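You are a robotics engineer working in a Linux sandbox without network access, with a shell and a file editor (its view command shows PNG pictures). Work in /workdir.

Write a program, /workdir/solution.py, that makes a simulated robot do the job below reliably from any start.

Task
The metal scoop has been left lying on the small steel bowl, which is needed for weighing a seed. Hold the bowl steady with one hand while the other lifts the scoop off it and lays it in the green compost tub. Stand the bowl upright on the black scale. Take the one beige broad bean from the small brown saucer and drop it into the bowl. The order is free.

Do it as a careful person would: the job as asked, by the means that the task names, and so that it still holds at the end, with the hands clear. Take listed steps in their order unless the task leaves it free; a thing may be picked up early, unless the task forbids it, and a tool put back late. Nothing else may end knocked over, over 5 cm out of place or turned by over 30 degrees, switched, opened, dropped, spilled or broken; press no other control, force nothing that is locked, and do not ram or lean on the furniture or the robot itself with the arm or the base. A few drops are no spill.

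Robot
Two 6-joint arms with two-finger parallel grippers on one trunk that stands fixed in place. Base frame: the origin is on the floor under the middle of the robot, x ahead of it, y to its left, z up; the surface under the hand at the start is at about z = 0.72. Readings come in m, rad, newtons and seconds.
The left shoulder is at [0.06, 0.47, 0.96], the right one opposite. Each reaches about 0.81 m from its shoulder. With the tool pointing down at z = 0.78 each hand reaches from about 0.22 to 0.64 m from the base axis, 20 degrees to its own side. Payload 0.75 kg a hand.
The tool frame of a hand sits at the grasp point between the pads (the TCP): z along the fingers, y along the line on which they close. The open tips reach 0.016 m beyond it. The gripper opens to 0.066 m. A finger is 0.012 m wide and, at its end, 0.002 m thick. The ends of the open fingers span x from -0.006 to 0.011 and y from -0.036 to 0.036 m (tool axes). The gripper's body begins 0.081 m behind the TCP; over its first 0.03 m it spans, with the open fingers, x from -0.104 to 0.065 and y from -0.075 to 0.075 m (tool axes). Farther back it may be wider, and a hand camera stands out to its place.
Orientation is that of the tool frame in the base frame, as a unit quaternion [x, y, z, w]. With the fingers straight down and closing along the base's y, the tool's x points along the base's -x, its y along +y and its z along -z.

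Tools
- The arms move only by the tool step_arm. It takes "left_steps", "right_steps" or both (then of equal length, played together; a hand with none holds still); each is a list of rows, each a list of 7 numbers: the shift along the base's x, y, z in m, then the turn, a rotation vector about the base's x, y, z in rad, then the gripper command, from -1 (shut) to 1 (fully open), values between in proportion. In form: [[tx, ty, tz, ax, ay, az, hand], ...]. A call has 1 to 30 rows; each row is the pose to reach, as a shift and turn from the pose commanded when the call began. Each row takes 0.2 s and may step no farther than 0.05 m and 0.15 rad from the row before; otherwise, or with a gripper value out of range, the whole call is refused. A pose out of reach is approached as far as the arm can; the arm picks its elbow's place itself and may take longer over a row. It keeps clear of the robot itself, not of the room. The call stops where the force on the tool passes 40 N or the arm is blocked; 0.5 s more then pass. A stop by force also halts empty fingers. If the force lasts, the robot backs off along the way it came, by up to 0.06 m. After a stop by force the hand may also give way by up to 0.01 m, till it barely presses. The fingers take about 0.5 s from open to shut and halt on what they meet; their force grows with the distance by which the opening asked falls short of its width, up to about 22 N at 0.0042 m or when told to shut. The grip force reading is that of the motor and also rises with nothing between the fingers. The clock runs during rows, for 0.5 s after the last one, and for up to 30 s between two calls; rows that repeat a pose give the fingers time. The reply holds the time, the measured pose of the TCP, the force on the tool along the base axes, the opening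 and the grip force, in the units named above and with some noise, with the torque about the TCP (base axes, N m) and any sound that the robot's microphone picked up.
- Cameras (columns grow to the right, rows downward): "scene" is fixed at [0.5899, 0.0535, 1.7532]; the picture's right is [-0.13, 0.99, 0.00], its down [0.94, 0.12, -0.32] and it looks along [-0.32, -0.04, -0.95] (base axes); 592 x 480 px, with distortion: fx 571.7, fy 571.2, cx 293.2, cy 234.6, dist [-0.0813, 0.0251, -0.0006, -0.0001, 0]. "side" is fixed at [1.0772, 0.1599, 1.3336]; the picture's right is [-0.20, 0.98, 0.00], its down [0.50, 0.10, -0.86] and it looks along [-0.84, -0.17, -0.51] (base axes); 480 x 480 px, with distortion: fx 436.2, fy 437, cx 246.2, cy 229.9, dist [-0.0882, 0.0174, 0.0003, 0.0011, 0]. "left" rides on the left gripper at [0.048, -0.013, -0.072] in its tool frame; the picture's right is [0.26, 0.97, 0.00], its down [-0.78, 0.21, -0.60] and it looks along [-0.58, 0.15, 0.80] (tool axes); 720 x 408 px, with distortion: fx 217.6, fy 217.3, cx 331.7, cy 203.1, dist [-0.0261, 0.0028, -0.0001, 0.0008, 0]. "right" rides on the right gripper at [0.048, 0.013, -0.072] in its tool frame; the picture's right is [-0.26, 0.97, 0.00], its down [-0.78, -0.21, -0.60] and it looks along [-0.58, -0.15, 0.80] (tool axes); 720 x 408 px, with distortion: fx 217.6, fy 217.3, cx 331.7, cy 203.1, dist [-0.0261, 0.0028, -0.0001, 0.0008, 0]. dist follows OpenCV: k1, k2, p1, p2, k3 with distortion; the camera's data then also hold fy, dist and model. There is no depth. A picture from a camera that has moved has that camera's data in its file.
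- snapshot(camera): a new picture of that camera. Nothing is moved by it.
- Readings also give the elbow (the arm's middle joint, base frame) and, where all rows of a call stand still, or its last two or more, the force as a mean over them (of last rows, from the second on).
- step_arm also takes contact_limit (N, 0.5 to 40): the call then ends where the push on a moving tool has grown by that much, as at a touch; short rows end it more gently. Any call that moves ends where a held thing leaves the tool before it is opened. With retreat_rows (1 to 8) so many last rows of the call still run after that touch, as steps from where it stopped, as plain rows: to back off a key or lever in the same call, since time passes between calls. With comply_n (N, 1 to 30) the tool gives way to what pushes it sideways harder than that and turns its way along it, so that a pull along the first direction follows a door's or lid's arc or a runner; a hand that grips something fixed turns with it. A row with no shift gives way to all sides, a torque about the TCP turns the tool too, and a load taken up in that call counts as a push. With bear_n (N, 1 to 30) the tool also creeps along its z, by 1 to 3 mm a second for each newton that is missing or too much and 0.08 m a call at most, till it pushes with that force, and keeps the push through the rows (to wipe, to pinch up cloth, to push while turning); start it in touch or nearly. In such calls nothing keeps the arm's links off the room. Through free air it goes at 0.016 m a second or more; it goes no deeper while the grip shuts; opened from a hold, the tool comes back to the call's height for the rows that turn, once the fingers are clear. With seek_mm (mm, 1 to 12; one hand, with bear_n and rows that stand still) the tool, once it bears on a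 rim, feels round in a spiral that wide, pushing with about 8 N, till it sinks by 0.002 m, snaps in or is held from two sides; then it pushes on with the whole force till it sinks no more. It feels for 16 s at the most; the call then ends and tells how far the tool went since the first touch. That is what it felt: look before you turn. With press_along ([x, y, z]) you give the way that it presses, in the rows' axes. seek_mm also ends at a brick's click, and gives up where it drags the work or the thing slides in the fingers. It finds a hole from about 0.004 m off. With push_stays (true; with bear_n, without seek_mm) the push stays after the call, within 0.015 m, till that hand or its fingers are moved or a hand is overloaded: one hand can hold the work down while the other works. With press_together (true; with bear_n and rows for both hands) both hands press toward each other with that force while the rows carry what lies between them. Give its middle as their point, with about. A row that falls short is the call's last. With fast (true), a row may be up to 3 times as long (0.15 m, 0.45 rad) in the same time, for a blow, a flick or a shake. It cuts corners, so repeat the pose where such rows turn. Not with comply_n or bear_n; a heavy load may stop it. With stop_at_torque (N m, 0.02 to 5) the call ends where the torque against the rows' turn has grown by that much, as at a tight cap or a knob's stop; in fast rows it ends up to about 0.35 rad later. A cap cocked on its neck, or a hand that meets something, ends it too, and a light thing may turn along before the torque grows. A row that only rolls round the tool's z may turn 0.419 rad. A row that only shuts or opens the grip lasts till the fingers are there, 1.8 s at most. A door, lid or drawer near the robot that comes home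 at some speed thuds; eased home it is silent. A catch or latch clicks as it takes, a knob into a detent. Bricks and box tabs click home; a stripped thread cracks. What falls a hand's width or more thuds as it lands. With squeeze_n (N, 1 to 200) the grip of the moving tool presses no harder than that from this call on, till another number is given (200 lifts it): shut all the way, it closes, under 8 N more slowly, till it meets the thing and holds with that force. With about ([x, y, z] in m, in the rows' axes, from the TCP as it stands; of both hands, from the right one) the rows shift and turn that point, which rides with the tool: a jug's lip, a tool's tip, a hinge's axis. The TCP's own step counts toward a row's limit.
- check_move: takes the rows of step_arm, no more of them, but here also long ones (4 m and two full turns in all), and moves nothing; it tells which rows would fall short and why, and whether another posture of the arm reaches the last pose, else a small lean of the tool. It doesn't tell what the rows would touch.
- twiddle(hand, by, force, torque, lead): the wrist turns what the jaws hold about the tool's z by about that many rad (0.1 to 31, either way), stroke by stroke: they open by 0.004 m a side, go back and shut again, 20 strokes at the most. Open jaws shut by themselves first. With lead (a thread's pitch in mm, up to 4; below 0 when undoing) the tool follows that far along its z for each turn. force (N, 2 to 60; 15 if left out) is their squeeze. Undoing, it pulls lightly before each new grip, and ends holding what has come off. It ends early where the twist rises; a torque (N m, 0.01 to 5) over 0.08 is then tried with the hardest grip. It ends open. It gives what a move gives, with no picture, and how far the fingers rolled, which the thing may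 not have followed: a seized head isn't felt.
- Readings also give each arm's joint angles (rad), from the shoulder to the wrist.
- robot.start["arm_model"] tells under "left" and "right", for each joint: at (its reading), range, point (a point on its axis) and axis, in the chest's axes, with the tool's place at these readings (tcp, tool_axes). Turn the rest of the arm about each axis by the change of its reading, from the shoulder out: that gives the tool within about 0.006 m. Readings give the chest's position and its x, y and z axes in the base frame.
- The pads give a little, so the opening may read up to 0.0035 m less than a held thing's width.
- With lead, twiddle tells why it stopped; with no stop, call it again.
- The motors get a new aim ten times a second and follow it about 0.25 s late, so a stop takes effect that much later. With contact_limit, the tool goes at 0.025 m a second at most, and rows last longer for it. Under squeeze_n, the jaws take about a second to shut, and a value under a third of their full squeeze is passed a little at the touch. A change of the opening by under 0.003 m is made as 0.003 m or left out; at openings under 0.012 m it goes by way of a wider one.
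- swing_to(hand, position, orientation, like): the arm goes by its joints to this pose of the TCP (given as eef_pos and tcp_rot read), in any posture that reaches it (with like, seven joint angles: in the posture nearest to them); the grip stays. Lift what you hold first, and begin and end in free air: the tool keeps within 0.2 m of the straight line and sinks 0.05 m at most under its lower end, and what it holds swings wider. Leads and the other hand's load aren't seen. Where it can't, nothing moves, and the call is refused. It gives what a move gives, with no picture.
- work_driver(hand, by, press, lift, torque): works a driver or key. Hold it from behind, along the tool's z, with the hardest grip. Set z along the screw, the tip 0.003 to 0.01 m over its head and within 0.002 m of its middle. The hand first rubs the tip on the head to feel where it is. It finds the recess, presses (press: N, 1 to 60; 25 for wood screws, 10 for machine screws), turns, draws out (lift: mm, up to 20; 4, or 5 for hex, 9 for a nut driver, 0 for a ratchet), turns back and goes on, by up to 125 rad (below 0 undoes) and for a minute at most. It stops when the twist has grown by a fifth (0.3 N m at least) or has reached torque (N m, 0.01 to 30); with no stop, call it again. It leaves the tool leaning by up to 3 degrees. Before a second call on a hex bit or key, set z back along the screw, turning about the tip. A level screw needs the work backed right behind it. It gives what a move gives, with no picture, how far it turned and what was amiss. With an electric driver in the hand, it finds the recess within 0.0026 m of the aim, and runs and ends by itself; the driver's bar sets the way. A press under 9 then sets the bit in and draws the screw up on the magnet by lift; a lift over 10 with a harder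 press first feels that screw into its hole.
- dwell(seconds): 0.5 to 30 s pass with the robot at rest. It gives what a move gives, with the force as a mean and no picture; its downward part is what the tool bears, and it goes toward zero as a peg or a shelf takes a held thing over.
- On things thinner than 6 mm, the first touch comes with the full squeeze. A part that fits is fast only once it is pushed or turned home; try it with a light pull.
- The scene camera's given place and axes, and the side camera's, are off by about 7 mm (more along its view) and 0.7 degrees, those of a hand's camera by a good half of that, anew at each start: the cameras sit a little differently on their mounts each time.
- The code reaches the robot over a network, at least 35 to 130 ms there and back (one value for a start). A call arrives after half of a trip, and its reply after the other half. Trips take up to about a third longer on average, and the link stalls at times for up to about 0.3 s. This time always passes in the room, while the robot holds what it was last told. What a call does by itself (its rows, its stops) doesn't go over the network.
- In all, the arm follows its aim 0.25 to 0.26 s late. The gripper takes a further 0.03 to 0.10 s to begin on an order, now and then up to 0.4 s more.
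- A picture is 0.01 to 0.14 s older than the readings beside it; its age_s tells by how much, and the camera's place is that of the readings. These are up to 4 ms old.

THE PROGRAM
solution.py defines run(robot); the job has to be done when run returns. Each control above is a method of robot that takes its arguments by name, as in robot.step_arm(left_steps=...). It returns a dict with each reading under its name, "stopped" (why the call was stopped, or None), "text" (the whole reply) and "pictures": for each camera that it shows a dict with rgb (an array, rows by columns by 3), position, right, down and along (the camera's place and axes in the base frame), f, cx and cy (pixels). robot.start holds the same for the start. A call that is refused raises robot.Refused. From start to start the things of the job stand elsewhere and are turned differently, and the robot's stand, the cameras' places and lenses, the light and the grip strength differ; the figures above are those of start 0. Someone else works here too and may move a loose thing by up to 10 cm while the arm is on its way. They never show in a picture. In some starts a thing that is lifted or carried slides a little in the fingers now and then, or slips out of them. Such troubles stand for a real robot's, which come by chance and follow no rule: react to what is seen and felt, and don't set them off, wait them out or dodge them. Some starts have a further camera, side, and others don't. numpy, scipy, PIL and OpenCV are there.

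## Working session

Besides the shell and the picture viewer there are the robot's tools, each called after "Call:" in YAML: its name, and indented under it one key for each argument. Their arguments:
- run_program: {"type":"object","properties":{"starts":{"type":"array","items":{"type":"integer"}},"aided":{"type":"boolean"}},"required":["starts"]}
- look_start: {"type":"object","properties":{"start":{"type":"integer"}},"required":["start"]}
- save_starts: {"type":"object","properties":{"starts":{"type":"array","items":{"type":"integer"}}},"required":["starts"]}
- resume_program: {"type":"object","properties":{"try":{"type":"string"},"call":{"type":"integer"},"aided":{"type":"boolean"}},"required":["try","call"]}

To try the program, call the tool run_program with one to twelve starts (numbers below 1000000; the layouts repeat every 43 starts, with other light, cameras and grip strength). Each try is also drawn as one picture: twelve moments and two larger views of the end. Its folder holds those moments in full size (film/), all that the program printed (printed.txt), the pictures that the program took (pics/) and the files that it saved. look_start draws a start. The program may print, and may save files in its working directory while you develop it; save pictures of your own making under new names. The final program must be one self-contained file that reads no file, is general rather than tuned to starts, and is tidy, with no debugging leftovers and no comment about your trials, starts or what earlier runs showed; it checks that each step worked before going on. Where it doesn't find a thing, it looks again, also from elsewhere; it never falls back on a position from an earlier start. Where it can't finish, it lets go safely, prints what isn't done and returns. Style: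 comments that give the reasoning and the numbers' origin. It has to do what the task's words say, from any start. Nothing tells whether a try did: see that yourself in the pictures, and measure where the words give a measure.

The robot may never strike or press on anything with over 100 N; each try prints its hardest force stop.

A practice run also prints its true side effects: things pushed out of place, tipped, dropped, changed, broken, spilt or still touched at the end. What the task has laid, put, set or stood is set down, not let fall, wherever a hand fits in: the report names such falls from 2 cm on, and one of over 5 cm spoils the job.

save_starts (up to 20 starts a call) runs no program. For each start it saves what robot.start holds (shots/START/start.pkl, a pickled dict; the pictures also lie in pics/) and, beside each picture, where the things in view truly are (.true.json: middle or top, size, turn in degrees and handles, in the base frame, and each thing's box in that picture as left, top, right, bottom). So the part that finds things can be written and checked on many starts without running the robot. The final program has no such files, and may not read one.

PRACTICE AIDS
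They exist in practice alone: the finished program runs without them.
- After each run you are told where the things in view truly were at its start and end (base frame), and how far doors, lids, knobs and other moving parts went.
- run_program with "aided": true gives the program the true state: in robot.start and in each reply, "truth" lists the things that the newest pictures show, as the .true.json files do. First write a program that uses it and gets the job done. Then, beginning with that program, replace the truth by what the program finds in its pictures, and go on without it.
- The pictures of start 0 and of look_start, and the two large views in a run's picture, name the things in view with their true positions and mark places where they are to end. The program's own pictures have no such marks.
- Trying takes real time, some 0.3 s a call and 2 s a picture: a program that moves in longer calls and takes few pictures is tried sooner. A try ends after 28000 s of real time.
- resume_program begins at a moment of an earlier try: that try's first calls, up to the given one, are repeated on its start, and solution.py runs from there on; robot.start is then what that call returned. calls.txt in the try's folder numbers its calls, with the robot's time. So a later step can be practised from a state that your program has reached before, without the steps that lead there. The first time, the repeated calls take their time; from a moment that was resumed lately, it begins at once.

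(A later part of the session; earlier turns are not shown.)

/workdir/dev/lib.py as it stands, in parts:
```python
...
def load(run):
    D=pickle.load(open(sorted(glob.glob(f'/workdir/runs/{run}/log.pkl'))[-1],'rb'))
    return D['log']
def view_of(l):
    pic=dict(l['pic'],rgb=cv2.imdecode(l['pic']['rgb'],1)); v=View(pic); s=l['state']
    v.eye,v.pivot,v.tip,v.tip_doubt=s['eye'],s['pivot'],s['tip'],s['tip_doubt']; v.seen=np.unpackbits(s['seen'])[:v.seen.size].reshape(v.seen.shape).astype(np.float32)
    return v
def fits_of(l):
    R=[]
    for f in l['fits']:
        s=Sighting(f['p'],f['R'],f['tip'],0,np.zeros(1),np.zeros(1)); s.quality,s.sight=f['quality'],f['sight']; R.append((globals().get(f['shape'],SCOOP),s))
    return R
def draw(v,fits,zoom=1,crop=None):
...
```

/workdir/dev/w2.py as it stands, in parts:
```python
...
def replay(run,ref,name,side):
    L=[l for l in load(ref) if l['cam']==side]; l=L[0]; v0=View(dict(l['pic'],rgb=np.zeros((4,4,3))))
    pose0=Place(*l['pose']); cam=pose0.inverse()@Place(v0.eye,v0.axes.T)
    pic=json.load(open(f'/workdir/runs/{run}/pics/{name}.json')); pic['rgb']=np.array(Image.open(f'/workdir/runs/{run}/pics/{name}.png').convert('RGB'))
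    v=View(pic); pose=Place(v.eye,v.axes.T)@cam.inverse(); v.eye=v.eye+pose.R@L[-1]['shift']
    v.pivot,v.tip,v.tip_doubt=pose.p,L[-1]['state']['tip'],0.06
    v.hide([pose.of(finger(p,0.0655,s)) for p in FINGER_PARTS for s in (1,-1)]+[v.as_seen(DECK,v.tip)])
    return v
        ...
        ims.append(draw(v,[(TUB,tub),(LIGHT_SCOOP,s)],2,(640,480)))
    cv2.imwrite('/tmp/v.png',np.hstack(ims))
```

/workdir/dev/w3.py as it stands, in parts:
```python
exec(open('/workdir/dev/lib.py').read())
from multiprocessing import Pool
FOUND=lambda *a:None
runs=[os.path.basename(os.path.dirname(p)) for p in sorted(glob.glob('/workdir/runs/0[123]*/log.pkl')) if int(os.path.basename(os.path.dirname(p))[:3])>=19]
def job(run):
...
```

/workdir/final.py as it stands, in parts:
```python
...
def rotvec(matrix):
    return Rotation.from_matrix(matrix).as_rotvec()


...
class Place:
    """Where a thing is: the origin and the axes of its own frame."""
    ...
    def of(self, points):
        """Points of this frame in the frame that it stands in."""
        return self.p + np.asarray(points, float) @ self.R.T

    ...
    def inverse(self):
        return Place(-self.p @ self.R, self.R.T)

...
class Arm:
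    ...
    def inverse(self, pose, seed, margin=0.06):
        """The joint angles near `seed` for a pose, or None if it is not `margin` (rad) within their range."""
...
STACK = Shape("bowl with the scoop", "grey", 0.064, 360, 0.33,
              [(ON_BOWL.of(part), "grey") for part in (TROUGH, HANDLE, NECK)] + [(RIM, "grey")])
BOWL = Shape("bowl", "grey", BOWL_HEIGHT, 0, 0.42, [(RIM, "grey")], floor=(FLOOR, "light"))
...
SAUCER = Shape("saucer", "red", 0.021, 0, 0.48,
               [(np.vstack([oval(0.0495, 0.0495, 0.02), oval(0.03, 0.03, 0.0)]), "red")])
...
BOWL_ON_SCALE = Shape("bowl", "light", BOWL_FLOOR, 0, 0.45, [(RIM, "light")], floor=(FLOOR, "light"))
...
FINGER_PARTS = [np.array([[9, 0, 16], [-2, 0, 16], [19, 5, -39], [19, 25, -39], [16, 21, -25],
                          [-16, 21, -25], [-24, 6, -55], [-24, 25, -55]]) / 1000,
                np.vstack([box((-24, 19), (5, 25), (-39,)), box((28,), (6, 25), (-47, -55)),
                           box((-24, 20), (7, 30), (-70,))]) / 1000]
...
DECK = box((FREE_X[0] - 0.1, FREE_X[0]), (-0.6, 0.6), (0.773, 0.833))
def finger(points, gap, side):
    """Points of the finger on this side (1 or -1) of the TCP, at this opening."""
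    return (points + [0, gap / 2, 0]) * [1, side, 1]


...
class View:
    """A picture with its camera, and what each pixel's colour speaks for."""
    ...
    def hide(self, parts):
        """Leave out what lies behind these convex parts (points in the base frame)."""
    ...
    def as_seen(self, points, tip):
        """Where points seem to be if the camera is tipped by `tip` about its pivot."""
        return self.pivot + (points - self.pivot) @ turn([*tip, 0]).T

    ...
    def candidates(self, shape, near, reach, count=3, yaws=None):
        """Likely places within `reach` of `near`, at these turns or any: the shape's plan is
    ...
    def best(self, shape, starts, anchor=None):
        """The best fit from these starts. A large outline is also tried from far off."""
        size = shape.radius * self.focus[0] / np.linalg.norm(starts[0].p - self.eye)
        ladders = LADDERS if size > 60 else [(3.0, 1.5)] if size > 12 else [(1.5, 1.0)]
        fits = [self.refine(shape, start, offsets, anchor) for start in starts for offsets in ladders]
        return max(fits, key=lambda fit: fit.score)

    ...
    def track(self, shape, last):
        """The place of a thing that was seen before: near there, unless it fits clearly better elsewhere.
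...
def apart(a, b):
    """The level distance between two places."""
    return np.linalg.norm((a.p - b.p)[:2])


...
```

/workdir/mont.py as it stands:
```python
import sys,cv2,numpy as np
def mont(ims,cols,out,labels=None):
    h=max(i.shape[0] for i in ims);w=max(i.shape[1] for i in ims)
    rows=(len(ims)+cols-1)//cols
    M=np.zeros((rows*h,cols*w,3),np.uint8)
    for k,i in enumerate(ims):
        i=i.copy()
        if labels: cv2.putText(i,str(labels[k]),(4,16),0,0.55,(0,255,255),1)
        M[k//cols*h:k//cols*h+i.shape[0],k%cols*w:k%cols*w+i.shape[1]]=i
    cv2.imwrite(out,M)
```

```bash
cd /workdir && cat src/c_shapes.py; cat src/z_debug.py; cat runs/032_start9031/out.txt | head -80
```

```text
# ---------------------------------------------------------------- shapes

class Shape:
    """A thing as convex parts, the uppermost first; a part is (corner points, colour).

    `colour` is what the thing is first sought by and `top` the height at which that shows
    from above. `period` is the turn after which it looks the same (0: any turn). A `floor`
    is a part that is seen through the last one. `sure` is the least quality of a fit that
    counts: about two thirds of what the true outline gets.
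    """

    def __init__(self, name, colour, top, period, sure, parts, floor=None, hollow=False):
        self.name, self.colour, self.top, self.period, self.sure = name, colour, top, period, sure
        self.parts, self.floor, self.hollow = parts + ([floor] if floor else []), floor, hollow
        self.corners = np.vstack([corners for corners, _ in parts])
        self.radius = np.linalg.norm(self.corners[:, :2], axis=1).max()
        self.colours = sorted({colour for _, colour in self.parts})


def oval(a, b, z, count=48):
    """A level ellipse with these half axes."""
    t = np.linspace(0, 2 * np.pi, count, endpoint=False)
    return np.column_stack([a * np.cos(t), b * np.sin(t), np.full(count, z)])


def rounded(length, width, corner, z):
    """A level rectangle with round corners."""
    ring = oval(corner, corner, z, 20) @ about_z(9).T
    return ring + np.sign(ring) * [length / 2 - corner, width / 2 - corner, 0]


def box(xs, ys, zs):
    return np.array([[x, y, z] for x in xs for y in ys for z in zs], float)


def padded(points, margin):
    """Corner points of a convex part that is larger all round."""
    return (np.asarray(points)[:, None] + unit(box((-1, 1), (-1, 1), (-1, 1))) * margin).reshape(-1, 3)


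def trough(stations):
    """The scoop's half-round body, from stations (x, half width, z of the rim)."""
    t = np.linspace(-np.pi / 2, np.pi / 2, 15)
    floors = np.interp([x for x, _, _ in stations], [0.075, 0.11], [-0.0205, -0.0138])
    return np.vstack([np.column_stack([np.full(t.size, x), half * np.sin(t), rim + (floor - rim) * np.cos(t)])
                      for (x, half, rim), floor in zip(stations, floors)])


def rod(stations):
    """A round bar along x, from stations (x, radius, z of its axis)."""
    return np.vstack([oval(r, r, x, 12)[:, [2, 0, 1]] + UP * z for x, r, z in stations])


# The sizes are measured on the things. Each frame stands on the thing's support, but the
# scoop's: that lies at the middle of its length and height, with x toward its mouth.
BOWL_RADIUS, BOWL_HEIGHT, BOWL_FLOOR, BOWL_SLOPE = 0.0545, 0.046, 0.002, 19.0
SCALE_HEIGHT = 0.018
PAN = np.array([0.018, 0.0, SCALE_HEIGHT])      # the pan's middle, away from the display
ON_PAN = 0.025                                  # this far from it, the bowl's foot is still 2 cm inside the edge
TUB_HEIGHT, COMPOST = 0.09, 0.022
TUB_INSIDE = np.array([0.107, 0.077])           # half its length and width just above the compost
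SAUCER_FLOOR = 0.004

TROUGH = trough([(-0.0202, 0.035, 0.0144), (0.015, 0.0369, 0.0153), (0.05, 0.0374, 0.014), (0.075, 0.0362, 0.0087),
                 (0.093, 0.0329, 0.0), (0.104, 0.0208, -0.0095), (0.11, 0.005, -0.0128)])
NECK = rod([(-0.0202, 0.006, 0.0055), (-0.045, 0.006, 0.006)])
HANDLE = rod([(-0.045, 0.006, 0.006), (-0.07, 0.0097, 0.005), (-0.0995, 0.0104, 0.0065),
              (-0.106, 0.0076, 0.007), (-0.109, 0.001, 0.0075)])
# On the bowl the scoop rests with its mouth raised by 9 degrees, rolled by 13 to its left.
ON_BOWL = Place([-0.0095, -0.0023, 0.058], about_z(2) @ turn(np.radians([0, -9, 0])) @ turn(np.radians([-12.7, 0, 0])))
RIM, FLOOR = oval(BOWL_RADIUS, BOWL_RADIUS, BOWL_HEIGHT), oval(0.0385, 0.0385, BOWL_FLOOR)
BEAN_BODY = np.vstack([oval(0.012 * r, 0.0075 * r, z, 24) for r, z in ((0.6, 0.0007), (1, 0.0035), (0.6, 0.0063))])

SCOOP = Shape("scoop", "steel", 0.006, 360, 0.5, [(part, "steel") for part in (TROUGH, HANDLE, NECK)])
STACK = Shape("bowl with the scoop", "grey", 0.064, 360, 0.33,
              [(ON_BOWL.of(part), "grey") for part in (TROUGH, HANDLE, NECK)] + [(RIM, "grey")])
BOWL = Shape("bowl", "grey", BOWL_HEIGHT, 0, 0.42, [(RIM, "grey")], floor=(FLOOR, "light"))
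SCALE = Shape("scale", "grey", SCALE_HEIGHT, 360, 0.55,
              [(box((-0.1, -0.074), (-0.031, 0.031), (SCALE_HEIGHT,)), "light"),
               (np.vstack([rounded(0.22, 0.17, 0.018, z) for z in (0.004, SCALE_HEIGHT)]), "grey")])
TUB = Shape("tub", "green", TUB_HEIGHT, 180, 0.55,
            [(np.vstack([rounded(0.244, 0.184, 0.02, TUB_HEIGHT), rounded(0.244, 0.184, 0.02, 0.083),
                         rounded(0.205, 0.145, 0.015, 0.0)]), "green")], hollow=True)
SAUCER = Shape("saucer", "red", 0.021, 0, 0.48,
               [(np.vstack([oval(0.0495, 0.0495, 0.02), oval(0.03, 0.03, 0.0)]), "red")])
BEAN = Shape("bean", "beige", 0.0035, 180, 0.32, [(BEAN_BODY, "beige")])
# On the dark compost it is lightness that tells the steel.
LIGHT_SCOOP = Shape("scoop", "light", 0.006, 360, 0.62, [(part, "light") for part in (TROUGH, HANDLE, NECK)])
# Beige tells the bean from the saucer and the bowl, but from the wood only its yellow does.
STRAY_BEAN = Shape("bean", "yellow", 0.0035, 180, 0.38, [(BEAN_BODY, "yellow")])
# Steel on the black scale hardly differs in colour, but the bowl's floor mirrors the roof light.
BOWL_ON_SCALE = Shape("bowl", "light", BOWL_FLOOR, 0, 0.45, [(RIM, "light")], floor=(FLOOR, "light"))

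# A finger in the tool's axes, y from its pad outward, measured in the hand cameras'
# pictures: the outline of its end, then its blade and its root as convex parts.
FINGER_END = np.array([[12.2, 10.35, -4], [8.6, 0.2, 16], [-1.7, 0.06, 16], [-15.5, 3.7, -24]]) / 1000
FINGER_PARTS = [np.array([[9, 0, 16], [-2, 0, 16], [19, 5, -39], [19, 25, -39], [16, 21, -25],
                          [-16, 21, -25], [-24, 6, -55], [-24, 25, -55]]) / 1000,
                np.vstack([box((-24, 19), (5, 25), (-39,)), box((28,), (6, 25), (-47, -55)),
                           box((-24, 20), (7, 30), (-70,))]) / 1000]
# The rest of the gripper, within its given bounds: the fingers' rail and what stands across it.
HAND_PARTS = [box((-0.028, 0.028), (-0.075, 0.075), (-0.111, -0.081)),
              box((-0.104, 0.065), (-0.03, 0.03), (-0.2, -0.081))]

# The front of the robot's deck, which overhangs the bench.
DECK = box((FREE_X[0] - 0.1, FREE_X[0]), (-0.6, 0.6), (0.773, 0.833))


def finger(points, gap, side):
    """Points of the finger on this side (1 or -1) of the TCP, at this opening."""
    return (points + [0, gap / 2, 0]) * [1, side, 1]



import pickle, time
np.set_printoptions(precision=1, suppress=True, linewidth=220)
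LOG, LAST, TRUE, LEARNT, JOB, OUT = [], {}, {}, [], [], []
_print = print
FAULT = []
def say(*a):
    OUT.append(' '.join(str(x) for x in a))
def _truth(reply):
    t = reply.get('truth')
    if t: TRUE.update({x['name']: x for x in (t['things'] if isinstance(t, dict) else t)})
def BEGIN(job):
    JOB.append(job); robot = job.robot; snap = robot.snapshot; _truth(robot.start)
    t = TRUE.get('compost tub')
    if t: FAULT.extend(FAULTS.get(min(TUBS, key=lambda s: np.linalg.norm(np.array(TUBS[s]) - t['centre'])), []))
    LAST.update({k: v for k, v in robot.start.items() if k not in ('pictures', 'text', 'truth')})
    class R:
        def __getattr__(s, k): return getattr(robot, k)
        def snapshot(s, camera):
            r = snap(camera=camera); _truth(r); LAST['t'] = r.get('t', LAST['t']); return r
    job.robot = job.left.robot = job.right.robot = R()
def END(job):
    for l in LOG: l['pic'] = dict(l['pic'], rgb=cv2.imencode('.png', l['pic']['rgb'])[1])
    pickle.dump(dict(log=LOG, learnt=LEARNT), open('log.pkl', 'wb'))
    open('out.txt', 'w').write('\n'.join(OUT) + '\n')
def TEXT(arm, reply):
    LAST.update({k: v for k, v in reply.items() if k not in ('pictures', 'text', 'truth')})
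    extra = [l for l in reply['text'].split('\n') if not l.startswith(('left', 'right', 'chest', 't:'))]
    if extra or reply['stopped']: say('   TEXT', reply['stopped'], extra)
def LEARN(arm, q, terms):
    LEARNT.append(dict(side=arm.side, q=q, got=arm.q.copy(), terms=terms, lag=(terms * arm.lag).sum(1) + q - arm.q, model=arm.lag.copy(), stops=arm.doubt[:, 0, 0].copy()))
def MOVE(arm, pose):
    say(f"  {arm.side[0]} t={LAST['t']:.0f} to", pose.p * 1000, 'err', (arm.pose.p - pose.p) * 1000, 'deg', np.degrees(rotvec(arm.pose.R @ pose.R.T)), 'way', arm.way.astype(int), 'q', np.round(arm.q, 2).tolist(), 'Fz', LAST[arm.side + '_force'][2], 'gap', round(arm.gap * 1000, 1))
def LOWER(arm, depth, behind):
    OUT[-1] += ('' if OUT[-1].endswith('N') else '\n    feel') + f" {depth*1000:.0f}:{behind*1000:.1f}/{LAST[arm.side + '_force'][2]:.0f}N"
def CALIB(hand, score):
    hand.cq = score(hand.shift[None])[0]
def LOOK(hand, picture, view, tag='look'):
    e = dict(tag=tag, cam=hand if isinstance(hand, str) else hand.side, pic=picture, read=dict(LAST), truth=dict(TRUE), fits=[],
             state=dict(eye=view.eye, pivot=view.pivot, tip=view.tip, tip_doubt=view.tip_doubt, seen=np.packbits(view.seen > .5)))
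    if not isinstance(hand, str): e.update(hold=hand.hold and (hand.hold.p, hand.hold.R), shift=hand.shift, pose=(hand.pose.p, hand.pose.R))
    LOG.append(e)
    say(f" [{len(LOG)-1}] {tag} {e['cam']}" + ('' if isinstance(hand, str) else f" shift {hand.shift*1000} cq {hand.cq:.2f}"))
NAMES = {'bowl with the scoop': 'weighing dish', 'bowl': 'weighing dish', 'scoop': 'compost scoop', 'scale': 'seed scale', 'tub': 'compost tub', 'saucer': 'bean saucer', 'bean': 'broad bean seed'}
def FOUND(shape, f):
    name = [k for k, v in globals().items() if v is shape][0]
    LOG[-1]['fits'].append(dict(shape=name, p=f.p, R=f.R, tip=f.tip, quality=f.quality, sight=f.sight))
    t = TRUE.get(NAMES[shape.name]); o = ''
    if t: o = f"off {(f.p - [*t['centre'][:2], t['foot_top_z'][0]]) * 1000} trueyaw {t['yaw']}"
    say(f"     {name} {f.p*1000} yaw {f.yaw:.0f} tip {np.degrees(f.tip)} q {f.quality:.2f} s {f.sight:.2f} {o}")
def STEP(tag, hand):
    for f in list(FAULT):
        if f[0] == tag:
            FAULT.remove(f); say('FAULT', f); _print('FAULT', f)
            if f[1] == 'drop':
                if len(f) > 2: hand.go(hand.pose.moved(np.array(f[2])))
                hand.grip(hand.gap + 0.03); hand.grip(0); raise Trouble('injected slip')
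            else:
                job = JOB[0]; P = job.places[f[1]]; mv = lambda P: Place(P.p + [*f[2][:2], 0], about_z(f[2][2]) @ P.R); job.places[f[1]] = mv(P)
                if f[1] == 'tub': job.tub_marks = {c: m and mv(m) for c, m in job.tub_marks.items()}
    if not TRUE: return say(' STEP', tag, 'gap', hand.gap)
    picture = hand.robot.snapshot(camera=hand.side)['pictures'][hand.side]
    view = View(picture); view.eye = view.eye + hand.pose.R @ hand.shift; view.pivot, view.tip, view.tip_doubt = hand.pose.p, hand.tip, 0.06; view.hide(hand.fingers())
    LOOK(hand, picture, view, tag); o = f'     gap {hand.gap*1000:.1f}'
    for n in ('weighing dish', 'compost scoop', 'broad bean seed'):
        t = TRUE[n]; o += f" | {n.split()[1]} {np.array(t['centre'])*1000} y{t['yaw']:.0f} t{t['tilt']}"
    if hand.load:
        pl = hand.pose @ hand.hold; o += f" | thought {pl.p*1000} y{pl.yaw:.0f} pitch {np.degrees(np.arcsin((turn([*-hand.tip,0])@pl.R)[2,0])):.0f}"
    say(o)
def MISS(m): say('   miss', np.array(m) * (1 if isinstance(m, tuple) else 1000))
def TROUBLE(job, t):
    say('TROUBLE', t); job.overview('scene'); LOG[-1]['tag'] = 'trouble'
    if TRUE: say('     ' + ' | '.join(f"{n.split()[1]} {np.array(TRUE[n]['centre'])*1000} y{TRUE[n]['yaw']:.0f} t{TRUE[n]['tilt']}" for n in dict.fromkeys(NAMES.values()) if n in TRUE))
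  l t=2 to [ 290.  350. 1050.] err [ 0.1 -1.   3.1] deg [-0.2  0.2  0.2] way [-1 -1  1 -1  1 -1] q [0.48, -0.33, 1.93, 0.01, 1.54, 0.48] Fz 3.7 gap 66.0
  r t=5 to [ 290. -350. 1050.] err [-0.9 -1.   2.8] deg [0.3 0.1 0. ] way [-1 -1  1 -1  1 -1] q [0.47, -0.33, 1.94, 0.01, 1.54, 0.47] Fz 3.5 gap 66.0
 [0] look scene
     TUB [434.2 345.9 743. ] yaw -1 tip [0. 0.] q 0.70 s 0.98 off [ 27.2 -10.1  23. ] trueyaw -1.0
  l t=8 to [ 384.2  345.9 1020. ] err [-0.2  0.3 -0.3] deg [-0.1  0.5  0. ] way [-1  1 -1 -1 -1 -1] q [0.36, -0.03, 1.74, 0.01, 1.44, 0.36] Fz -3.9 gap 66.0
 [1] look left shift [-5.8  2.2  0.4] cq 0.59
     TUB [410.  348.9 727.1] yaw -4 tip [-1.2  0. ] q 0.77 s 0.69 off [ 3.  -7.1  7.1] trueyaw -1.0
  l t=11 to [ 290.  350. 1050.] err [-0.1 -1.1 -0.9] deg [-0.1 -0.1 -0.2] way [ 1 -1  1 -1  1  1] q [0.48, -0.33, 1.95, 0.0, 1.52, 0.48] Fz 3.7 gap 66.0
 [2] look scene
     TUB [430.3 347.8 728.2] yaw -1 tip [0. 0.] q 0.59 s 1.00 off [23.3 -8.2  8.2] trueyaw -1.0
 [3] look side
     TUB [409.4 343.8 726.8] yaw -1 tip [-0. -0.] q 0.52 s 1.00 off [  2.4 -12.2   6.8] trueyaw -1.0
 [4] look scene
     SCALE [ 444.8 -213.1  703.8] yaw 0 tip [ 0. -0.] q 0.76 s 1.00 off [ 19.8 -13.1 -16.2] trueyaw -90.0
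  r t=16 to [ 394.8 -213.1 1020. ] err [-0.3  3.5 -5.1] deg [-0.2  0.2  0. ] way [ 1  1 -1 -1  1  1] q [0.66, 0.23, 1.42, -0.0, 1.5, 0.66] Fz -6.9 gap 66.0
 [5] look right shift [ 3.8  3.4 -1.6] cq 0.77
     SCALE [ 425.8 -190.5  714.5] yaw 3 tip [ 0.5 -0.5] q 0.81 s 0.94 off [ 0.8  9.5 -5.5] trueyaw -90.0
  r t=20 to [ 290. -350. 1050.] err [ 0.3 -0.5  1.2] deg [0.1 0.1 0.3] way [-1 -1  1 -1  1 -1] q [0.48, -0.33, 1.94, 0.0, 1.53, 0.47] Fz 4.0 gap 66.0
 [6] look scene
     STACK [477.   42.4 718.7] yaw 90 tip [ 0. -0.] q 0.54 s 1.00 off [22.  -7.6 -1.3] trueyaw -90.0
  r t=24 to [ 357.1  -55.1 1020. ] err [ 1.1 -0.5 -3.2] deg [-0.3 -0.2 -0.1] way [ 1  1 -1 -1  1  1] q [0.95, 0.58, 0.87, -0.01, 1.7, 0.95] Fz -10.0 gap 66.0
 [7] look right shift [ 3.8  3.4 -1.8] cq 0.74
     STACK [444.1  62.3 721.3] yaw 93 tip [ 1.  -0.7] q 0.53 s 0.75 off [-10.9  12.3   1.3] trueyaw -90.0
 [8] to bowl right shift [ 3.8  3.4 -1.8] cq 0.74
     gap 66.0 | dish [455.  50. 743.] y-90 t0 | scoop [455.  41. 778.] y-89 t9 | bean [330. -50. 727.] y-90 t0
  r t=32 to [351.9  26.5 876.2] err [-4.5 -5.1 -7.5] deg [-1.1  2.   0.3] way [ 1  1  1  1 -1 -1] q [1.08, 0.6, 1.39, -0.16, 0.76, -0.49] Fz 3.2 gap 18.6
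 [9] look right shift [ 3.8  3.4 -1.8] cq 0.74
     STACK [448.5  60.3 720.9] yaw 94 tip [ 1.1 -2. ] q 0.52 s 0.78 off [-6.5 10.3  0.9] trueyaw -90.0
  r t=36 to [374.1  41.2 821.4] err [-0.7  3.8  3.5] deg [ 0.6 -0.2  0.6] way [-1  1 -1 -1 -1  1] q [1.07, 0.75, 1.3, -0.21, 0.64, -0.49] Fz 4.1 gap 18.6
 [10] look right shift [ 3.7  3.4 -1.5] cq 0.72
     STACK [450.2  59.  720.8] yaw 95 tip [ 1.5 -2.4] q 0.53 s 0.71 off [-4.8  9.   0.8] trueyaw -90.0
  r t=40 to [386.5  49.1 791.6] err [-1.5 -0.1 -0.4] deg [-0.1  0.2  0.5] way [-1  1 -1 -1 -1 -1] q [1.05, 0.84, 1.25, -0.21, 0.6, -0.52] Fz 5.9 gap 18.6
 [11] look right shift [ 3.7  3.4 -1.5] cq 0.71
     STACK [451.   58.8 720.8] yaw 95 tip [ 1.4 -2.7] q 0.51 s 0.67 off [-4.   8.8  0.8] trueyaw -90.0
   miss [ 1.   2.2 27.1]
    feel 5:0.6/6N 11:-0.0/5N 16:0.2/5N 22:0.2/6N 27:0.4/6N
 [12] at bowl right shift [ 3.7  3.4 -1.5] cq 0.71
     gap 18.6 | dish [455.  50. 743.] y-90 t0 | scoop [455.  41. 778.] y-89 t9 | bean [330. -50. 727.] y-90 t0
 [13] held bowl right shift [ 3.7  3.4 -1.5] cq 0.71
     gap 2.1 | dish [453.  51. 744.] y-89 t2 | scoop [451.  42. 779.] y-88 t9 | bean [330. -50. 727.] y-90 t0 | thought [452.9  60.5 723.8] y95 pitch -0
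  l t=55 to [486.3 144.8 898.4] err [-5.1  3.5 -8.7] deg [ 0.8  1.9 -0.5] way [-1  1 -1  1  1 -1] q [0.42, 0.55, 1.53, 0.83, 0.97, -1.48] Fz 0.8 gap 26.1
 [14] look left shift [-6.   2.   0.2] cq 0.54
     STACK [447.7  48.5 724.7] yaw 88 tip [ 0.5 -3.9] q 0.55 s 0.77 off [-5.3 -2.5  5.7] trueyaw -89.0
   miss [  8.  -32.5]
  l t=59 to [487.6  91.2 862.6] err [ 0.7  0.7 -1.3] deg [-0.1  0.2  0. ] way [ 1  1 -1 -1  1  1] q [0.51, 0.72, 1.31, 0.79, 0.98, -1.48] Fz 2.7 gap 26.1
 [15] look left shift [-6.   2.1  0.2] cq 0.54
     STACK [447.6  54.2 725.3] yaw 87 tip [-1.1 -4.8] q 0.47 s 0.58 off [-5.4  3.2  6.3] trueyaw -89.0
  l t=62 to [484.5  76.8 837.1] err [ 0.   0.6 -1.5] deg [ 0.   0.1 -0. ] way [ 1  1  1  1 -1 -1] q [0.54, 0.77, 1.32, 0.85, 0.92, -1.55] Fz 5.5 gap 26.1
 [16] look left shift [-5.9  2.  -0.2] cq 0.56
     STACK [448.2  55.9 725.3] yaw 87 tip [-1.7 -5.6] q 0.50 s 0.49 off [-4.8  4.9  6.3] trueyaw -89.0
   miss [ 0.1  0.1 40.2]
    feel 5:-0.7/5N 10:0.5/5N 15:0.5/5N 20:-0.6/4N 25:0.4/5N 30:-0.3/4N 35:-0.6/6N 40:0.3/4N
 [17] at scoop left shift [-5.9  2.  -0.2] cq 0.56
     gap 26.1 | dish [453.  51. 744.] y-89 t2 | scoop [451.  42. 779.] y-88 t9 | bean [330. -50. 727.] y-90 t0
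 [18] held scoop left shift [-5.9  2.  -0.2] cq 0.56
     gap 3.0 | dish [453.  51. 744.] y-89 t1 | scoop [449.  42. 779.] y-89 t12 | bean [330. -50. 727.] y-90 t0 | thought [459.1  43.6 775.8] y92 pitch 9
  l t=77 to [482.5  54.6 846.7] err [-1.   0.4 -4.5] deg [ 0.3  0.1 -0.1] way [-1 -1  1 -1  1  1] q [0.58, 0.78, 1.27, 0.83, 0.9, -1.49] Fz -9.0 gap 2.7
 [19] scooplift left shift [-5.9  2.  -0.2] cq 0.56
     gap 2.7 | dish [453.  51. 745.] y-89 t2 | scoop [449.  49. 811.] y-91 t17 | bean [330. -50. 727.] y-90 t0 | thought [458.   49.3 811.3] y92 pitch 9
  l t=80 to [492.5  99.6 881.7] err [ 1.1 -0.6  0.3] deg [ 0.1 -0.1 -0.1] way [-1 -1  1 -1  1 -1] q [0.49, 0.67, 1.33, 0.81, 0.99, -1.52] Fz -7.4 gap 2.4
 [20] scooplift left shift [-5.9  2.  -0.2] cq 0.56
     gap 2.4 | dish [453.  51. 745.] y-89 t2 | scoop [460.  92. 851.] y-89 t13 | bean [330. -50. 727.] y-90 t0 | thought [470.3  93.1 851.1] y92 pitch 9
  l t=82 to [482.5 189.6 896.7] err [-0.4  0.8  1.7] deg [0.  0.2 0.1] way [-1 -1  1  1  1 -1] q [0.33, 0.5, 1.57, 0.83, 1.05, -1.7] Fz -7.8 gap 2.4
 [21] scooplift left shift [-5.9  2.  -0.2] cq 0.56
     gap 2.4 | dish [453.  51. 745.] y-89 t2 | scoop [448. 183. 868.] y-89 t13 | bean [330. -50. 727.] y-90 t0 | thought [458.6 184.4 867.6] y92 pitch 9
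 [22] look scene
     TUB [430.2 352.8 727.4] yaw -2 tip [ 0. -0.] q 0.60 s 0.41 off [23.2 -3.2  7.4] trueyaw -1.0
   miss [26.4  8.7]
  l t=85 to [482.1 190.4 913.3] err [ 3.  -0.4  0.7] deg [ 0.  -0.2  0.4] way [-1 -1 -1 -1  1  1] q [0.33, 0.48, 1.55, 0.82, 1.07, -1.66] Fz -10.7 gap 2.4
  l t=87 to [460.9 267.7 914. ] err [-0.2 -1.4  0.7] deg [ 0.1 -0.1 -0.4] way [-1 -1  1 -1  1 -1] q [0.17, 0.36, 1.75, 0.82, 1.12, -1.83] Fz -5.7 gap 2.4
 [23] midway scoop left shift [-5.9  2.  -0.2] cq 0.56
     gap 2.4 | dish [453.  51. 745.] y-89 t2 | scoop [427. 258. 885.] y-89 t13 | bean [330. -50. 727.] y-90 t0 | thought [437.4 260.3 883.8] y92 pitch 9
  l t=92 to [418.  318.9 914.6] err [-1.  -2.6  1.9] deg [ 0.1  0.1 -0.4] way [ 1 -1  1 -1  1 -1] q [0.27, 0.4, 1.56, 0.27, 1.52, -2.47] Fz -5.3 gap 2.4
 [24] nearTub left shift [-5.9  2.  -0.2] cq 0.56
     gap 2.4 | dish [453.  51. 745.] y-89 t2 | scoop [403. 346. 887.] y-150 t25 | bean [330. -50. 727.] y-90 t0 | thought [409.3 337.4 884.4] y31 pitch 19
 [25] look scene
     TUB [432.2 347.  727.2] yaw -1 tip [ 0. -0.] q 0.71 s 0.56 off [25.2 -9.   7.2] trueyaw -1.0
  l t=95 to [418.  318.9 896.6] err [ 0.4 -0.  -2.2] deg [-0.2  0.2 -0.4] way [-1  1  1  1 -1 -1] q [0.26, 0.44, 1.59, 0.27, 1.47, -2.5] Fz 5.0 gap 2.4
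  l t=98 to [418.  318.9 828.6] err [-0.9  1.1  0.5] deg [ 0.3  0.  -0.1] way [-1  1  1  1 -1 -1] q [0.26, 0.54, 1.66, 0.28, 1.3, -2.54] Fz 4.9 gap 2.4
 [26] intub0 left shift [-5.9  2.  -0.2] cq 0.56
```

```bash
cd /workdir && cat > dev/w5.py <<'EOF'
exec(open('/workdir/dev/lib.py').read())
import json
FOUND=lambda *a:None
from PIL import Image
def replay(run,name,l,gap,tip):
    v0=View(dict(l['pic'],rgb=np.zeros((4,4,3))))
    pose0=Place(*l['pose']); cam=pose0.inverse()@Place(v0.eye,v0.axes.T)
    pic=json.load(open(f'/workdir/runs/{run}/pics/{name}.json')); pic['rgb']=np.array(Image.open(f'/workdir/runs/{run}/pics/{name}.png').convert('RGB'))
    v=View(pic); pose=Place(v.eye,v.axes.T)@cam.inverse(); v.eye=v.eye+pose.R@l['shift']
    v.pivot,v.tip,v.tip_doubt=pose.p,tip,0.06
    v.hide([pose.of(finger(p,gap,s)) for p in FINGER_PARTS for s in (1,-1)]+[v.as_seen(DECK,v.tip)])
    return v,pose
L=load('032_start9031')
l=L[14]; tip=l['state']['tip']; last=fits_of(L[11])[0][1]
ims=[]
v=view_of(L[14]); ims.append(draw(v,fits_of(L[14]))); print(np.array(l['pose'][0])*1000)
v=view_of(L[15]); ims.append(draw(v,fits_of(L[15])))
for name in ('038_left','040_left'):
    v,pose=replay('031_start9031',name,l,0.026,tip); print(name,pose.p*1000, np.degrees(rotvec(pose.R@l['pose'][1].T)))
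    a=v.best(STACK,[last],last)
    b=v.best(STACK,v.candidates(STACK,last.p,.13,2,[last.yaw])); c=v.best(STACK,v.candidates(STACK,last.p,.13,2))
    for f in (a,b,c): print('  ',f.p*1000,round(f.yaw),np.degrees(f.tip),'q %.2f s %.2f score %.3f'%(f.quality,f.sight,f.score))
    f=v.track(STACK,last); last=f; tip=f.tip
    ims.append(draw(v,[(STACK,f)]))
cv2.imwrite('/tmp/v.png',np.vstack([np.hstack(ims[:2]),np.hstack(ims[2:])]))
EOF
python dev/w5.py
```

```text
[481.2 148.3 889.7]
038_left [482.4 147.9 889.6] [-0.1  0.3  0.2]
   [449.8  50.2 722.4] 89 [-0.6 -2.4] q 0.50 s 0.76 score 0.423
   [450.   49.6 722.1] 89 [-0.5 -2.3] q 0.50 s 0.76 score 0.450
   [449.6  49.1 722.5] 89 [-0.3 -2.5] q 0.49 s 0.75 score 0.444
040_left [492.7  95.4 856.2] [-0.6 -1.5 -5.8]
   [448.5  55.2 724.2] 88 [-1.7 -3.8] q 0.47 s 0.56 score 0.394
   [ 471.1 -132.7  718.3] 81 [ 2.1 -2.2] q 0.51 s 0.59 score 0.423
   [450.1  65.6 728.4] -161 [-1.8 -3.6] q 0.27 s 0.85 score 0.270
```

View /tmp/v.png

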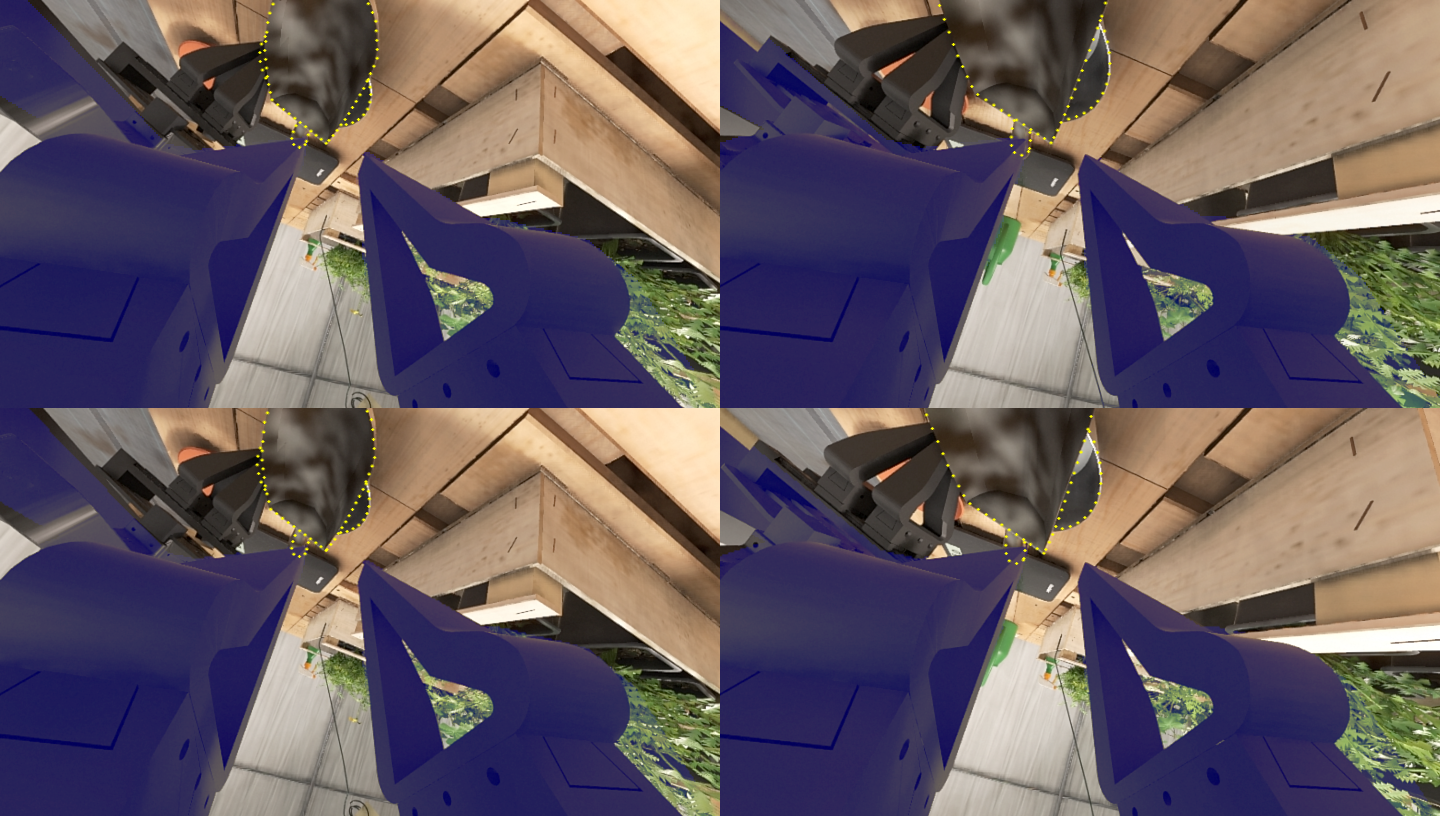

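```bash
cd /workdir && sed -n 283,312p src/f_job.py; ls runs/*/log.pkl | wc -l; ls runs/*/log.pkl | tr '\n' ' ' | sed 's#runs/##g; s#/log.pkl##g'; cat dev/w3.py
```

```text
        """Find the tub with the left hand, and note where the fixed cameras see it then."""
        view = self.locate(self.left, TUB)
        self.left.park()
        self.tub_marks = {}
        for camera in self.fixed:
            self.tub_marks[camera] = self.tub_from(camera)
        return view

    def tub_from(self, camera):
        """The tub as a fixed camera sees it, or None if less than a third of it shows."""
        view = self.overview(camera)
        view.height_doubt = 0.002
        found = view.track(TUB, self.places[TUB.name])
        FOUND(TUB, found)
        return found if found.quality > 0.9 * TUB.sure and found.sight > 0.33 else None

    def tub_now(self):
        """The tub's place. The held scoop fills the hand's picture, so a fixed camera tells whether it was moved."""
        tub = self.places[TUB.name]
        for camera in self.fixed:
            now, then = self.tub_from(camera), self.tub_marks.get(camera)
            if now:
                # Fixed and hand cameras differ by 3.5 cm at most, and a fit wavers by 8 mm and 4 degrees.
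                then = then if then and apart(then, tub) < 0.035 else tub
                swing = wrap(now.yaw - then.yaw, 180)
                if apart(now, then) > 0.008 or abs(swing) > 4:
                    return Place(tub.p + (now.p - then.p) * [1, 1, 0], about_z(swing) @ tub.R)
                break
        return tub

93
003_start0 004_start2 005_start7 006_start1 006_start11 006_start12 006_start18 006_start20 006_start25 006_start27 006_start28 006_start29 006_start4 008_start0 009_start0 010_start1 010_start12 010_start25 012_start12 012_start2 012_start25 012_start3 012_start5 012_start6 013_start10 013_start13 013_start14 013_start5 013_start6 013_start7 013_start8 013_start9 014_start13 014_start14 014_start5 014_start7 014_start8 014_start9 015_start11 015_start13 015_start15 015_start16 015_start17 015_start4 015_start6 015_start8 016_start18 016_start19 016_start20 016_start22 016_start23 016_start24 016_start26 016_start27 016_start28 016_start30 017_start10 017_start12 017_start20 017_start4 017_start7 017_start8 017_start9 019_start10 019_start12 019_start5 019_start9 020_start9 021_start46 021_start53 021_start57 022_start100 022_start106 022_start109 022_start110 022_start113 022_start86 022_start87 022_start92 022_start97 022_start98 022_start99 023_start132 023_start133 023_start134 023_start136 023_start137 023_start138 023_start88 023_start98 030_start2003 030_start41 032_start9031 exec(open('/workdir/dev/lib.py').read())
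from multiprocessing import Pool
FOUND=lambda *a:None
runs=[os.path.basename(os.path.dirname(p)) for p in sorted(glob.glob('/workdir/runs/0[123]*/log.pkl')) if int(os.path.basename(os.path.dirname(p))[:3])>=19]
def job(run):
    # the scale with the bowl in hand, with the last place put off by up to 10 cm
    L=load(run); last=None; out=[]; rng=np.random.default_rng(len(L)); n=0
    for i,l in enumerate(L):
        for sh,f in fits_of(l):
            if sh is not SCALE or l['cam']!='right': continue
            if last is not None and l['read']['right_finger_gap']<0.006 and n<2:
                v=view_of(l); n+=1
                ref=f if abs(wrap(f.yaw))<30 else Place([.4156,-.3146,.72],about_z(-5))
                for d in (0,.045,.07):
                    hint=Place([*last.p[:2],BENCH],last.R) if d==0 else Place([*(ref.p+heading(rng.uniform(0,360))*d)[:2],BENCH],last.R)
                    near=v.best(SCALE,[hint],hint); same=v.best(SCALE,v.candidates(SCALE,hint.p,0.13,2,[hint.yaw])); other=v.best(SCALE,v.candidates(SCALE,hint.p,0.13,2))
                    old=other if other.score>near.score+.03 else near
                    new=same if same.score>near.score+.03 else near
                    new=other if other.score>new.score+.03 else new
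                    e=lambda x:(round(np.linalg.norm((x.of(PAN)-ref.of(PAN))[:2])*1000),round(wrap(x.yaw-ref.yaw)),round(float(x.quality),2))
                    out.append((run,i,n,d,e(old),e(new)))
            if f.quality>SCALE.sure and abs(wrap(f.yaw))<30: last=f
    return out
R=[]
with Pool(2) as P:
    for o in P.imap(job,runs):
        R+=o
        for s in o:
            if s[4][0]>12 or s[5][0]>12: print(*s,flush=True)
for n in (1,2):
  for d in (0,.045,.07):
    r=[s for s in R if s[3]==d and s[2]==n]; print('look',n,'off',d,len(r),'wrong and trusted: old',sum(s[4][0]>15 and s[4][2]>.55 for s in r),'new',sum(s[5][0]>15 and s[5][2]>.55 for s in r),'| not found: old',sum(s[4][2]<=.55 for s in r),'new',sum(s[5][2]<=.55 for s in r))
```

```bash
cd /workdir && cat > dev/w6.py <<'EOF'
exec(open('/workdir/dev/lib.py').read())
from multiprocessing import Pool
FOUND=lambda *a:None
runs=[os.path.basename(os.path.dirname(p)) for p in sorted(glob.glob('/workdir/runs/0[123]*/log.pkl')) if int(os.path.basename(os.path.dirname(p))[:3])>=21]
def job(run):
    L=load(run); last={}; out=[]
    for i,l in enumerate(L):
        if l['cam'] not in('left','right'): continue
        for sh,f in fits_of(l):
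            if sh not in (STACK,SAUCER,BOWL_ON_SCALE,BOWL): continue
            if sh.name in last and l['pose'][0][2]<0.97:
                v=view_of(l); h=last[sh.name]
                fs=[v.best(sh,[h],h)]+[v.best(sh,v.candidates(sh,h.p,0.13,2,y)) for y in (([h.yaw],None) if sh.period else (None,))]
                if sh is STACK and l['cam']=='left': fs+=[v.best(sh,v.candidates(sh,h.p,0.05,2,[h.yaw]))]
                out.append((run,i,l['cam'],sh.name,apart(h,f),[(apart(x,f),apart(x,h),x.score,x.quality,x.sight) for x in fs]))
            if f.quality>sh.sure: last[sh.name]=f
    return out
R=[]
with Pool(2) as P:
    for o in P.imap(job,runs):
        R+=o
pickle.dump(R,open('/tmp/w6.pkl','wb'))
EOF
time OMP_NUM_THREADS=1 OPENBLAS_NUM_THREADS=1 python dev/w6.py; python - <<'EOF'
import pickle,numpy as np
R=pickle.load(open('/tmp/w6.pkl','rb'))
for key in sorted({(r[2],r[3]) for r in R}):
    S=[r for r in R if (r[2],r[3])==key]
    print(key,len(S),'step max %.0f'%(max(r[4] for r in S)*1000),'near q min/median %.2f %.2f'%(min(r[5][0][3] for r in S),np.median([r[5][0][3] for r in S])),'near off max %.0f'%(max(r[5][0][0] for r in S)*1000))
    bog=[(x[2]-r[5][0][2],r[0],r[1],k,x[1],x[3],r[5][0][3]) for r in S for k,x in enumerate(r[5]) if k and x[0]>0.02]
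    for b in sorted(bog,reverse=True)[:6]: print('    margin %.3f %s %d tier %d dist %.3f q %.2f near q %.2f'%b)
EOF
```

```text
('left', 'bowl with the scoop') 86 step max 47 near q min/median 0.40 0.50 near off max 17
    margin 0.042 022_start86 13 tier 1 dist 0.132 q 0.43 near q 0.40
    margin 0.033 022_start99 12 tier 2 dist 0.162 q 0.43 near q 0.40
    margin 0.026 022_start87 13 tier 1 dist 0.190 q 0.51 near q 0.49
    margin 0.023 032_start9031 15 tier 1 dist 0.188 q 0.50 near q 0.48
    margin 0.021 022_start86 12 tier 1 dist 0.189 q 0.46 near q 0.43
    margin 0.019 023_start132 14 tier 1 dist 0.181 q 0.45 near q 0.47
('right', 'bowl') 106 step max 282 near q min/median 0.00 0.64 near off max 282
    margin 0.092 022_start98 21 tier 1 dist 0.177 q 0.55 near q 0.00
    margin 0.077 022_start113 21 tier 1 dist 0.108 q 0.51 near q 0.29
    margin 0.077 022_start97 21 tier 1 dist 0.177 q 0.53 near q 0.00
    margin 0.056 023_start98 21 tier 1 dist 0.101 q 0.46 near q 0.00
    margin 0.046 023_start134 21 tier 1 dist 0.121 q 0.39 near q 0.23
    margin 0.044 022_start86 22 tier 1 dist 0.033 q 0.41 near q 0.24
('right', 'bowl with the scoop') 78 step max 24 near q min/median 0.48 0.51 near off max 1
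    margin -0.021 022_start92 10 tier 2 dist 0.033 q 0.48 near q 0.51
    margin -0.026 022_start106 12 tier 2 dist 0.030 q 0.46 near q 0.50
    margin -0.031 023_start136 10 tier 2 dist 0.032 q 0.46 near q 0.49
    margin -0.032 023_start88 10 tier 2 dist 0.025 q 0.45 near q 0.51
    margin -0.035 022_start87 10 tier 2 dist 0.030 q 0.44 near q 0.49
    margin -0.037 022_start99 10 tier 2 dist 0.029 q 0.42 near q 0.48
('right', 'saucer') 108 step max 30 near q min/median 0.21 0.75 near off max 25
real	2m40.868s
user	5m14.241s
sys	0m2.515s
```

```bash
cd /workdir && python - <<'EOF'
import pickle,numpy as np
R=pickle.load(open('/tmp/w6.pkl','rb'))
S=[r for r in R if r[2]=='left']
print(sorted(round(r[4]*1000) for r in S))
for r in sorted(S,key=lambda r:-r[4])[:8]: print(r[0],r[1],round(r[4]*1000),[(round(x[0]*1000),round(x[1]*1000),round(x[2],3),round(x[3],2)) for x in r[5]])
print('tier3 bogus')
for r in S:
    x=r[5][3]
    if x[0]>0.015: print(r[0],r[1],round(r[4]*1000),[(round(x[0]*1000),round(x[1]*1000),round(x[2],3),round(x[3],2)) for x in r[5]])
print('near off')
for r in S:
    if r[5][0][0]>0.004: print(r[0],r[1],round(r[4]*1000),[(round(x[0]*1000),round(x[1]*1000),round(x[2],3),round(x[3],2)) for x in r[5]])
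print('dist of competitive bogus', sorted(round(x[1]*1000) for r in S for x in r[5][1:] if x[0]>0.02 and x[2]>r[5][0][2]-0.03))
EOF
```

```text
[0, 0, 0, 1, 1, 1, 1, 1, 1, 1, 1, 1, 1, 1, 1, 1, 2, 2, 2, 2, 2, 2, 2, 2, 2, 2, 2, 3, 3, 3, 3, 3, 4, 4, 4, 4, 4, 4, 4, 5, 5, 5, 5, 6, 6, 6, 6, 6, 6, 6, 6, 6, 7, 7, 8, 8, 8, 8, 8, 9, 9, 9, 9, 10, 11, 11, 11, 11, 11, 12, 13, 14, 15, 17, 20, 22, 23, 24, 26, 26, 28, 28, 29, 31, 36, 47]
022_start92 12 47 [(17, 34, np.float64(0.351), np.float32(0.46)), (0, 47, np.float64(0.432), np.float32(0.55)), (5, 42, np.float64(0.303), np.float32(0.3)), (1, 47, np.float64(0.434), np.float32(0.55))]
022_start99 12 36 [(7, 29, np.float64(0.334), np.float32(0.4)), (1, 37, np.float64(0.39), np.float32(0.45)), (195, 162, np.float64(0.368), np.float32(0.43)), (1, 37, np.float64(0.39), np.float32(0.45))]
030_start2003 17 31 [(7, 25, np.float64(0.411), np.float32(0.5)), (0, 31, np.float64(0.431), np.float32(0.5)), (196, 166, np.float64(0.364), np.float32(0.41)), (6, 25, np.float64(0.432), np.float32(0.5))]
022_start109 12 29 [(1, 28, np.float64(0.399), np.float32(0.5)), (0, 29, np.float64(0.437), np.float32(0.52)), (16, 44, np.float64(0.32), np.float32(0.34)), (0, 29, np.float64(0.437), np.float32(0.52))]
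023_start136 11 28 [(3, 25, np.float64(0.391), np.float32(0.49)), (1, 29, np.float64(0.449), np.float32(0.5)), (0, 28, np.float64(0.45), np.float32(0.5)), (0, 28, np.float64(0.45), np.float32(0.5))]
021_start57 14 28 [(0, 28, np.float64(0.419), np.float32(0.51)), (1, 28, np.float64(0.446), np.float32(0.52)), (1, 28, np.float64(0.291), np.float32(0.3)), (1, 29, np.float64(0.447), np.float32(0.52))]
022_start98 11 26 [(0, 26, np.float64(0.448), np.float32(0.52)), (1, 27, np.float64(0.492), np.float32(0.52)), (85, 67, np.float64(0.315), np.float32(0.34)), (1, 27, np.float64(0.493), np.float32(0.52))]
022_start100 11 26 [(1, 26, np.float64(0.396), np.float32(0.49)), (7, 32, np.float64(0.438), np.float32(0.51)), (4, 29, np.float64(0.303), np.float32(0.31)), (7, 32, np.float64(0.439), np.float32(0.51))]
tier3 bogus
near off
021_start46 15 2 [(5, 6, np.float64(0.407), np.float32(0.47)), (6, 7, np.float64(0.415), np.float32(0.49)), (175, 176, np.float64(0.374), np.float32(0.44)), (6, 7, np.float64(0.415), np.float32(0.49))]
022_start92 12 47 [(17, 34, np.float64(0.351), np.float32(0.46)), (0, 47, np.float64(0.432), np.float32(0.55)), (5, 42, np.float64(0.303), np.float32(0.3)), (1, 47, np.float64(0.434), np.float32(0.55))]
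022_start99 12 36 [(7, 29, np.float64(0.334), np.float32(0.4)), (1, 37, np.float64(0.39), np.float32(0.45)), (195, 162, np.float64(0.368), np.float32(0.43)), (1, 37, np.float64(0.39), np.float32(0.45))]
023_start134 12 15 [(4, 11, np.float64(0.441), np.float32(0.52)), (1, 16, np.float64(0.452), np.float32(0.54)), (185, 170, np.float64(0.352), np.float32(0.41)), (1, 16, np.float64(0.452), np.float32(0.54))]
030_start2003 17 31 [(7, 25, np.float64(0.411), np.float32(0.5)), (0, 31, np.float64(0.431), np.float32(0.5)), (196, 166, np.float64(0.364), np.float32(0.41)), (6, 25, np.float64(0.432), np.float32(0.5))]
030_start41 15 11 [(4, 7, np.float64(0.403), np.float32(0.46)), (3, 8, np.float64(0.404), np.float32(0.46)), (9, 4, np.float64(0.281), np.float32(0.27)), (3, 8, np.float64(0.404), np.float32(0.46))]
032_start9031 14 11 [(5, 9, np.float64(0.438), np.float32(0.51)), (1, 11, np.float64(0.472), np.float32(0.55)), (74, 64, np.float64(0.323), np.float32(0.36)), (1, 11, np.float64(0.472), np.float32(0.55))]
dist of competitive bogus [131, 132, 138, 139, 141, 147, 148, 162, 162, 169, 172, 176, 178, 178, 180, 181, 186, 188, 188, 189, 190, 197]
```

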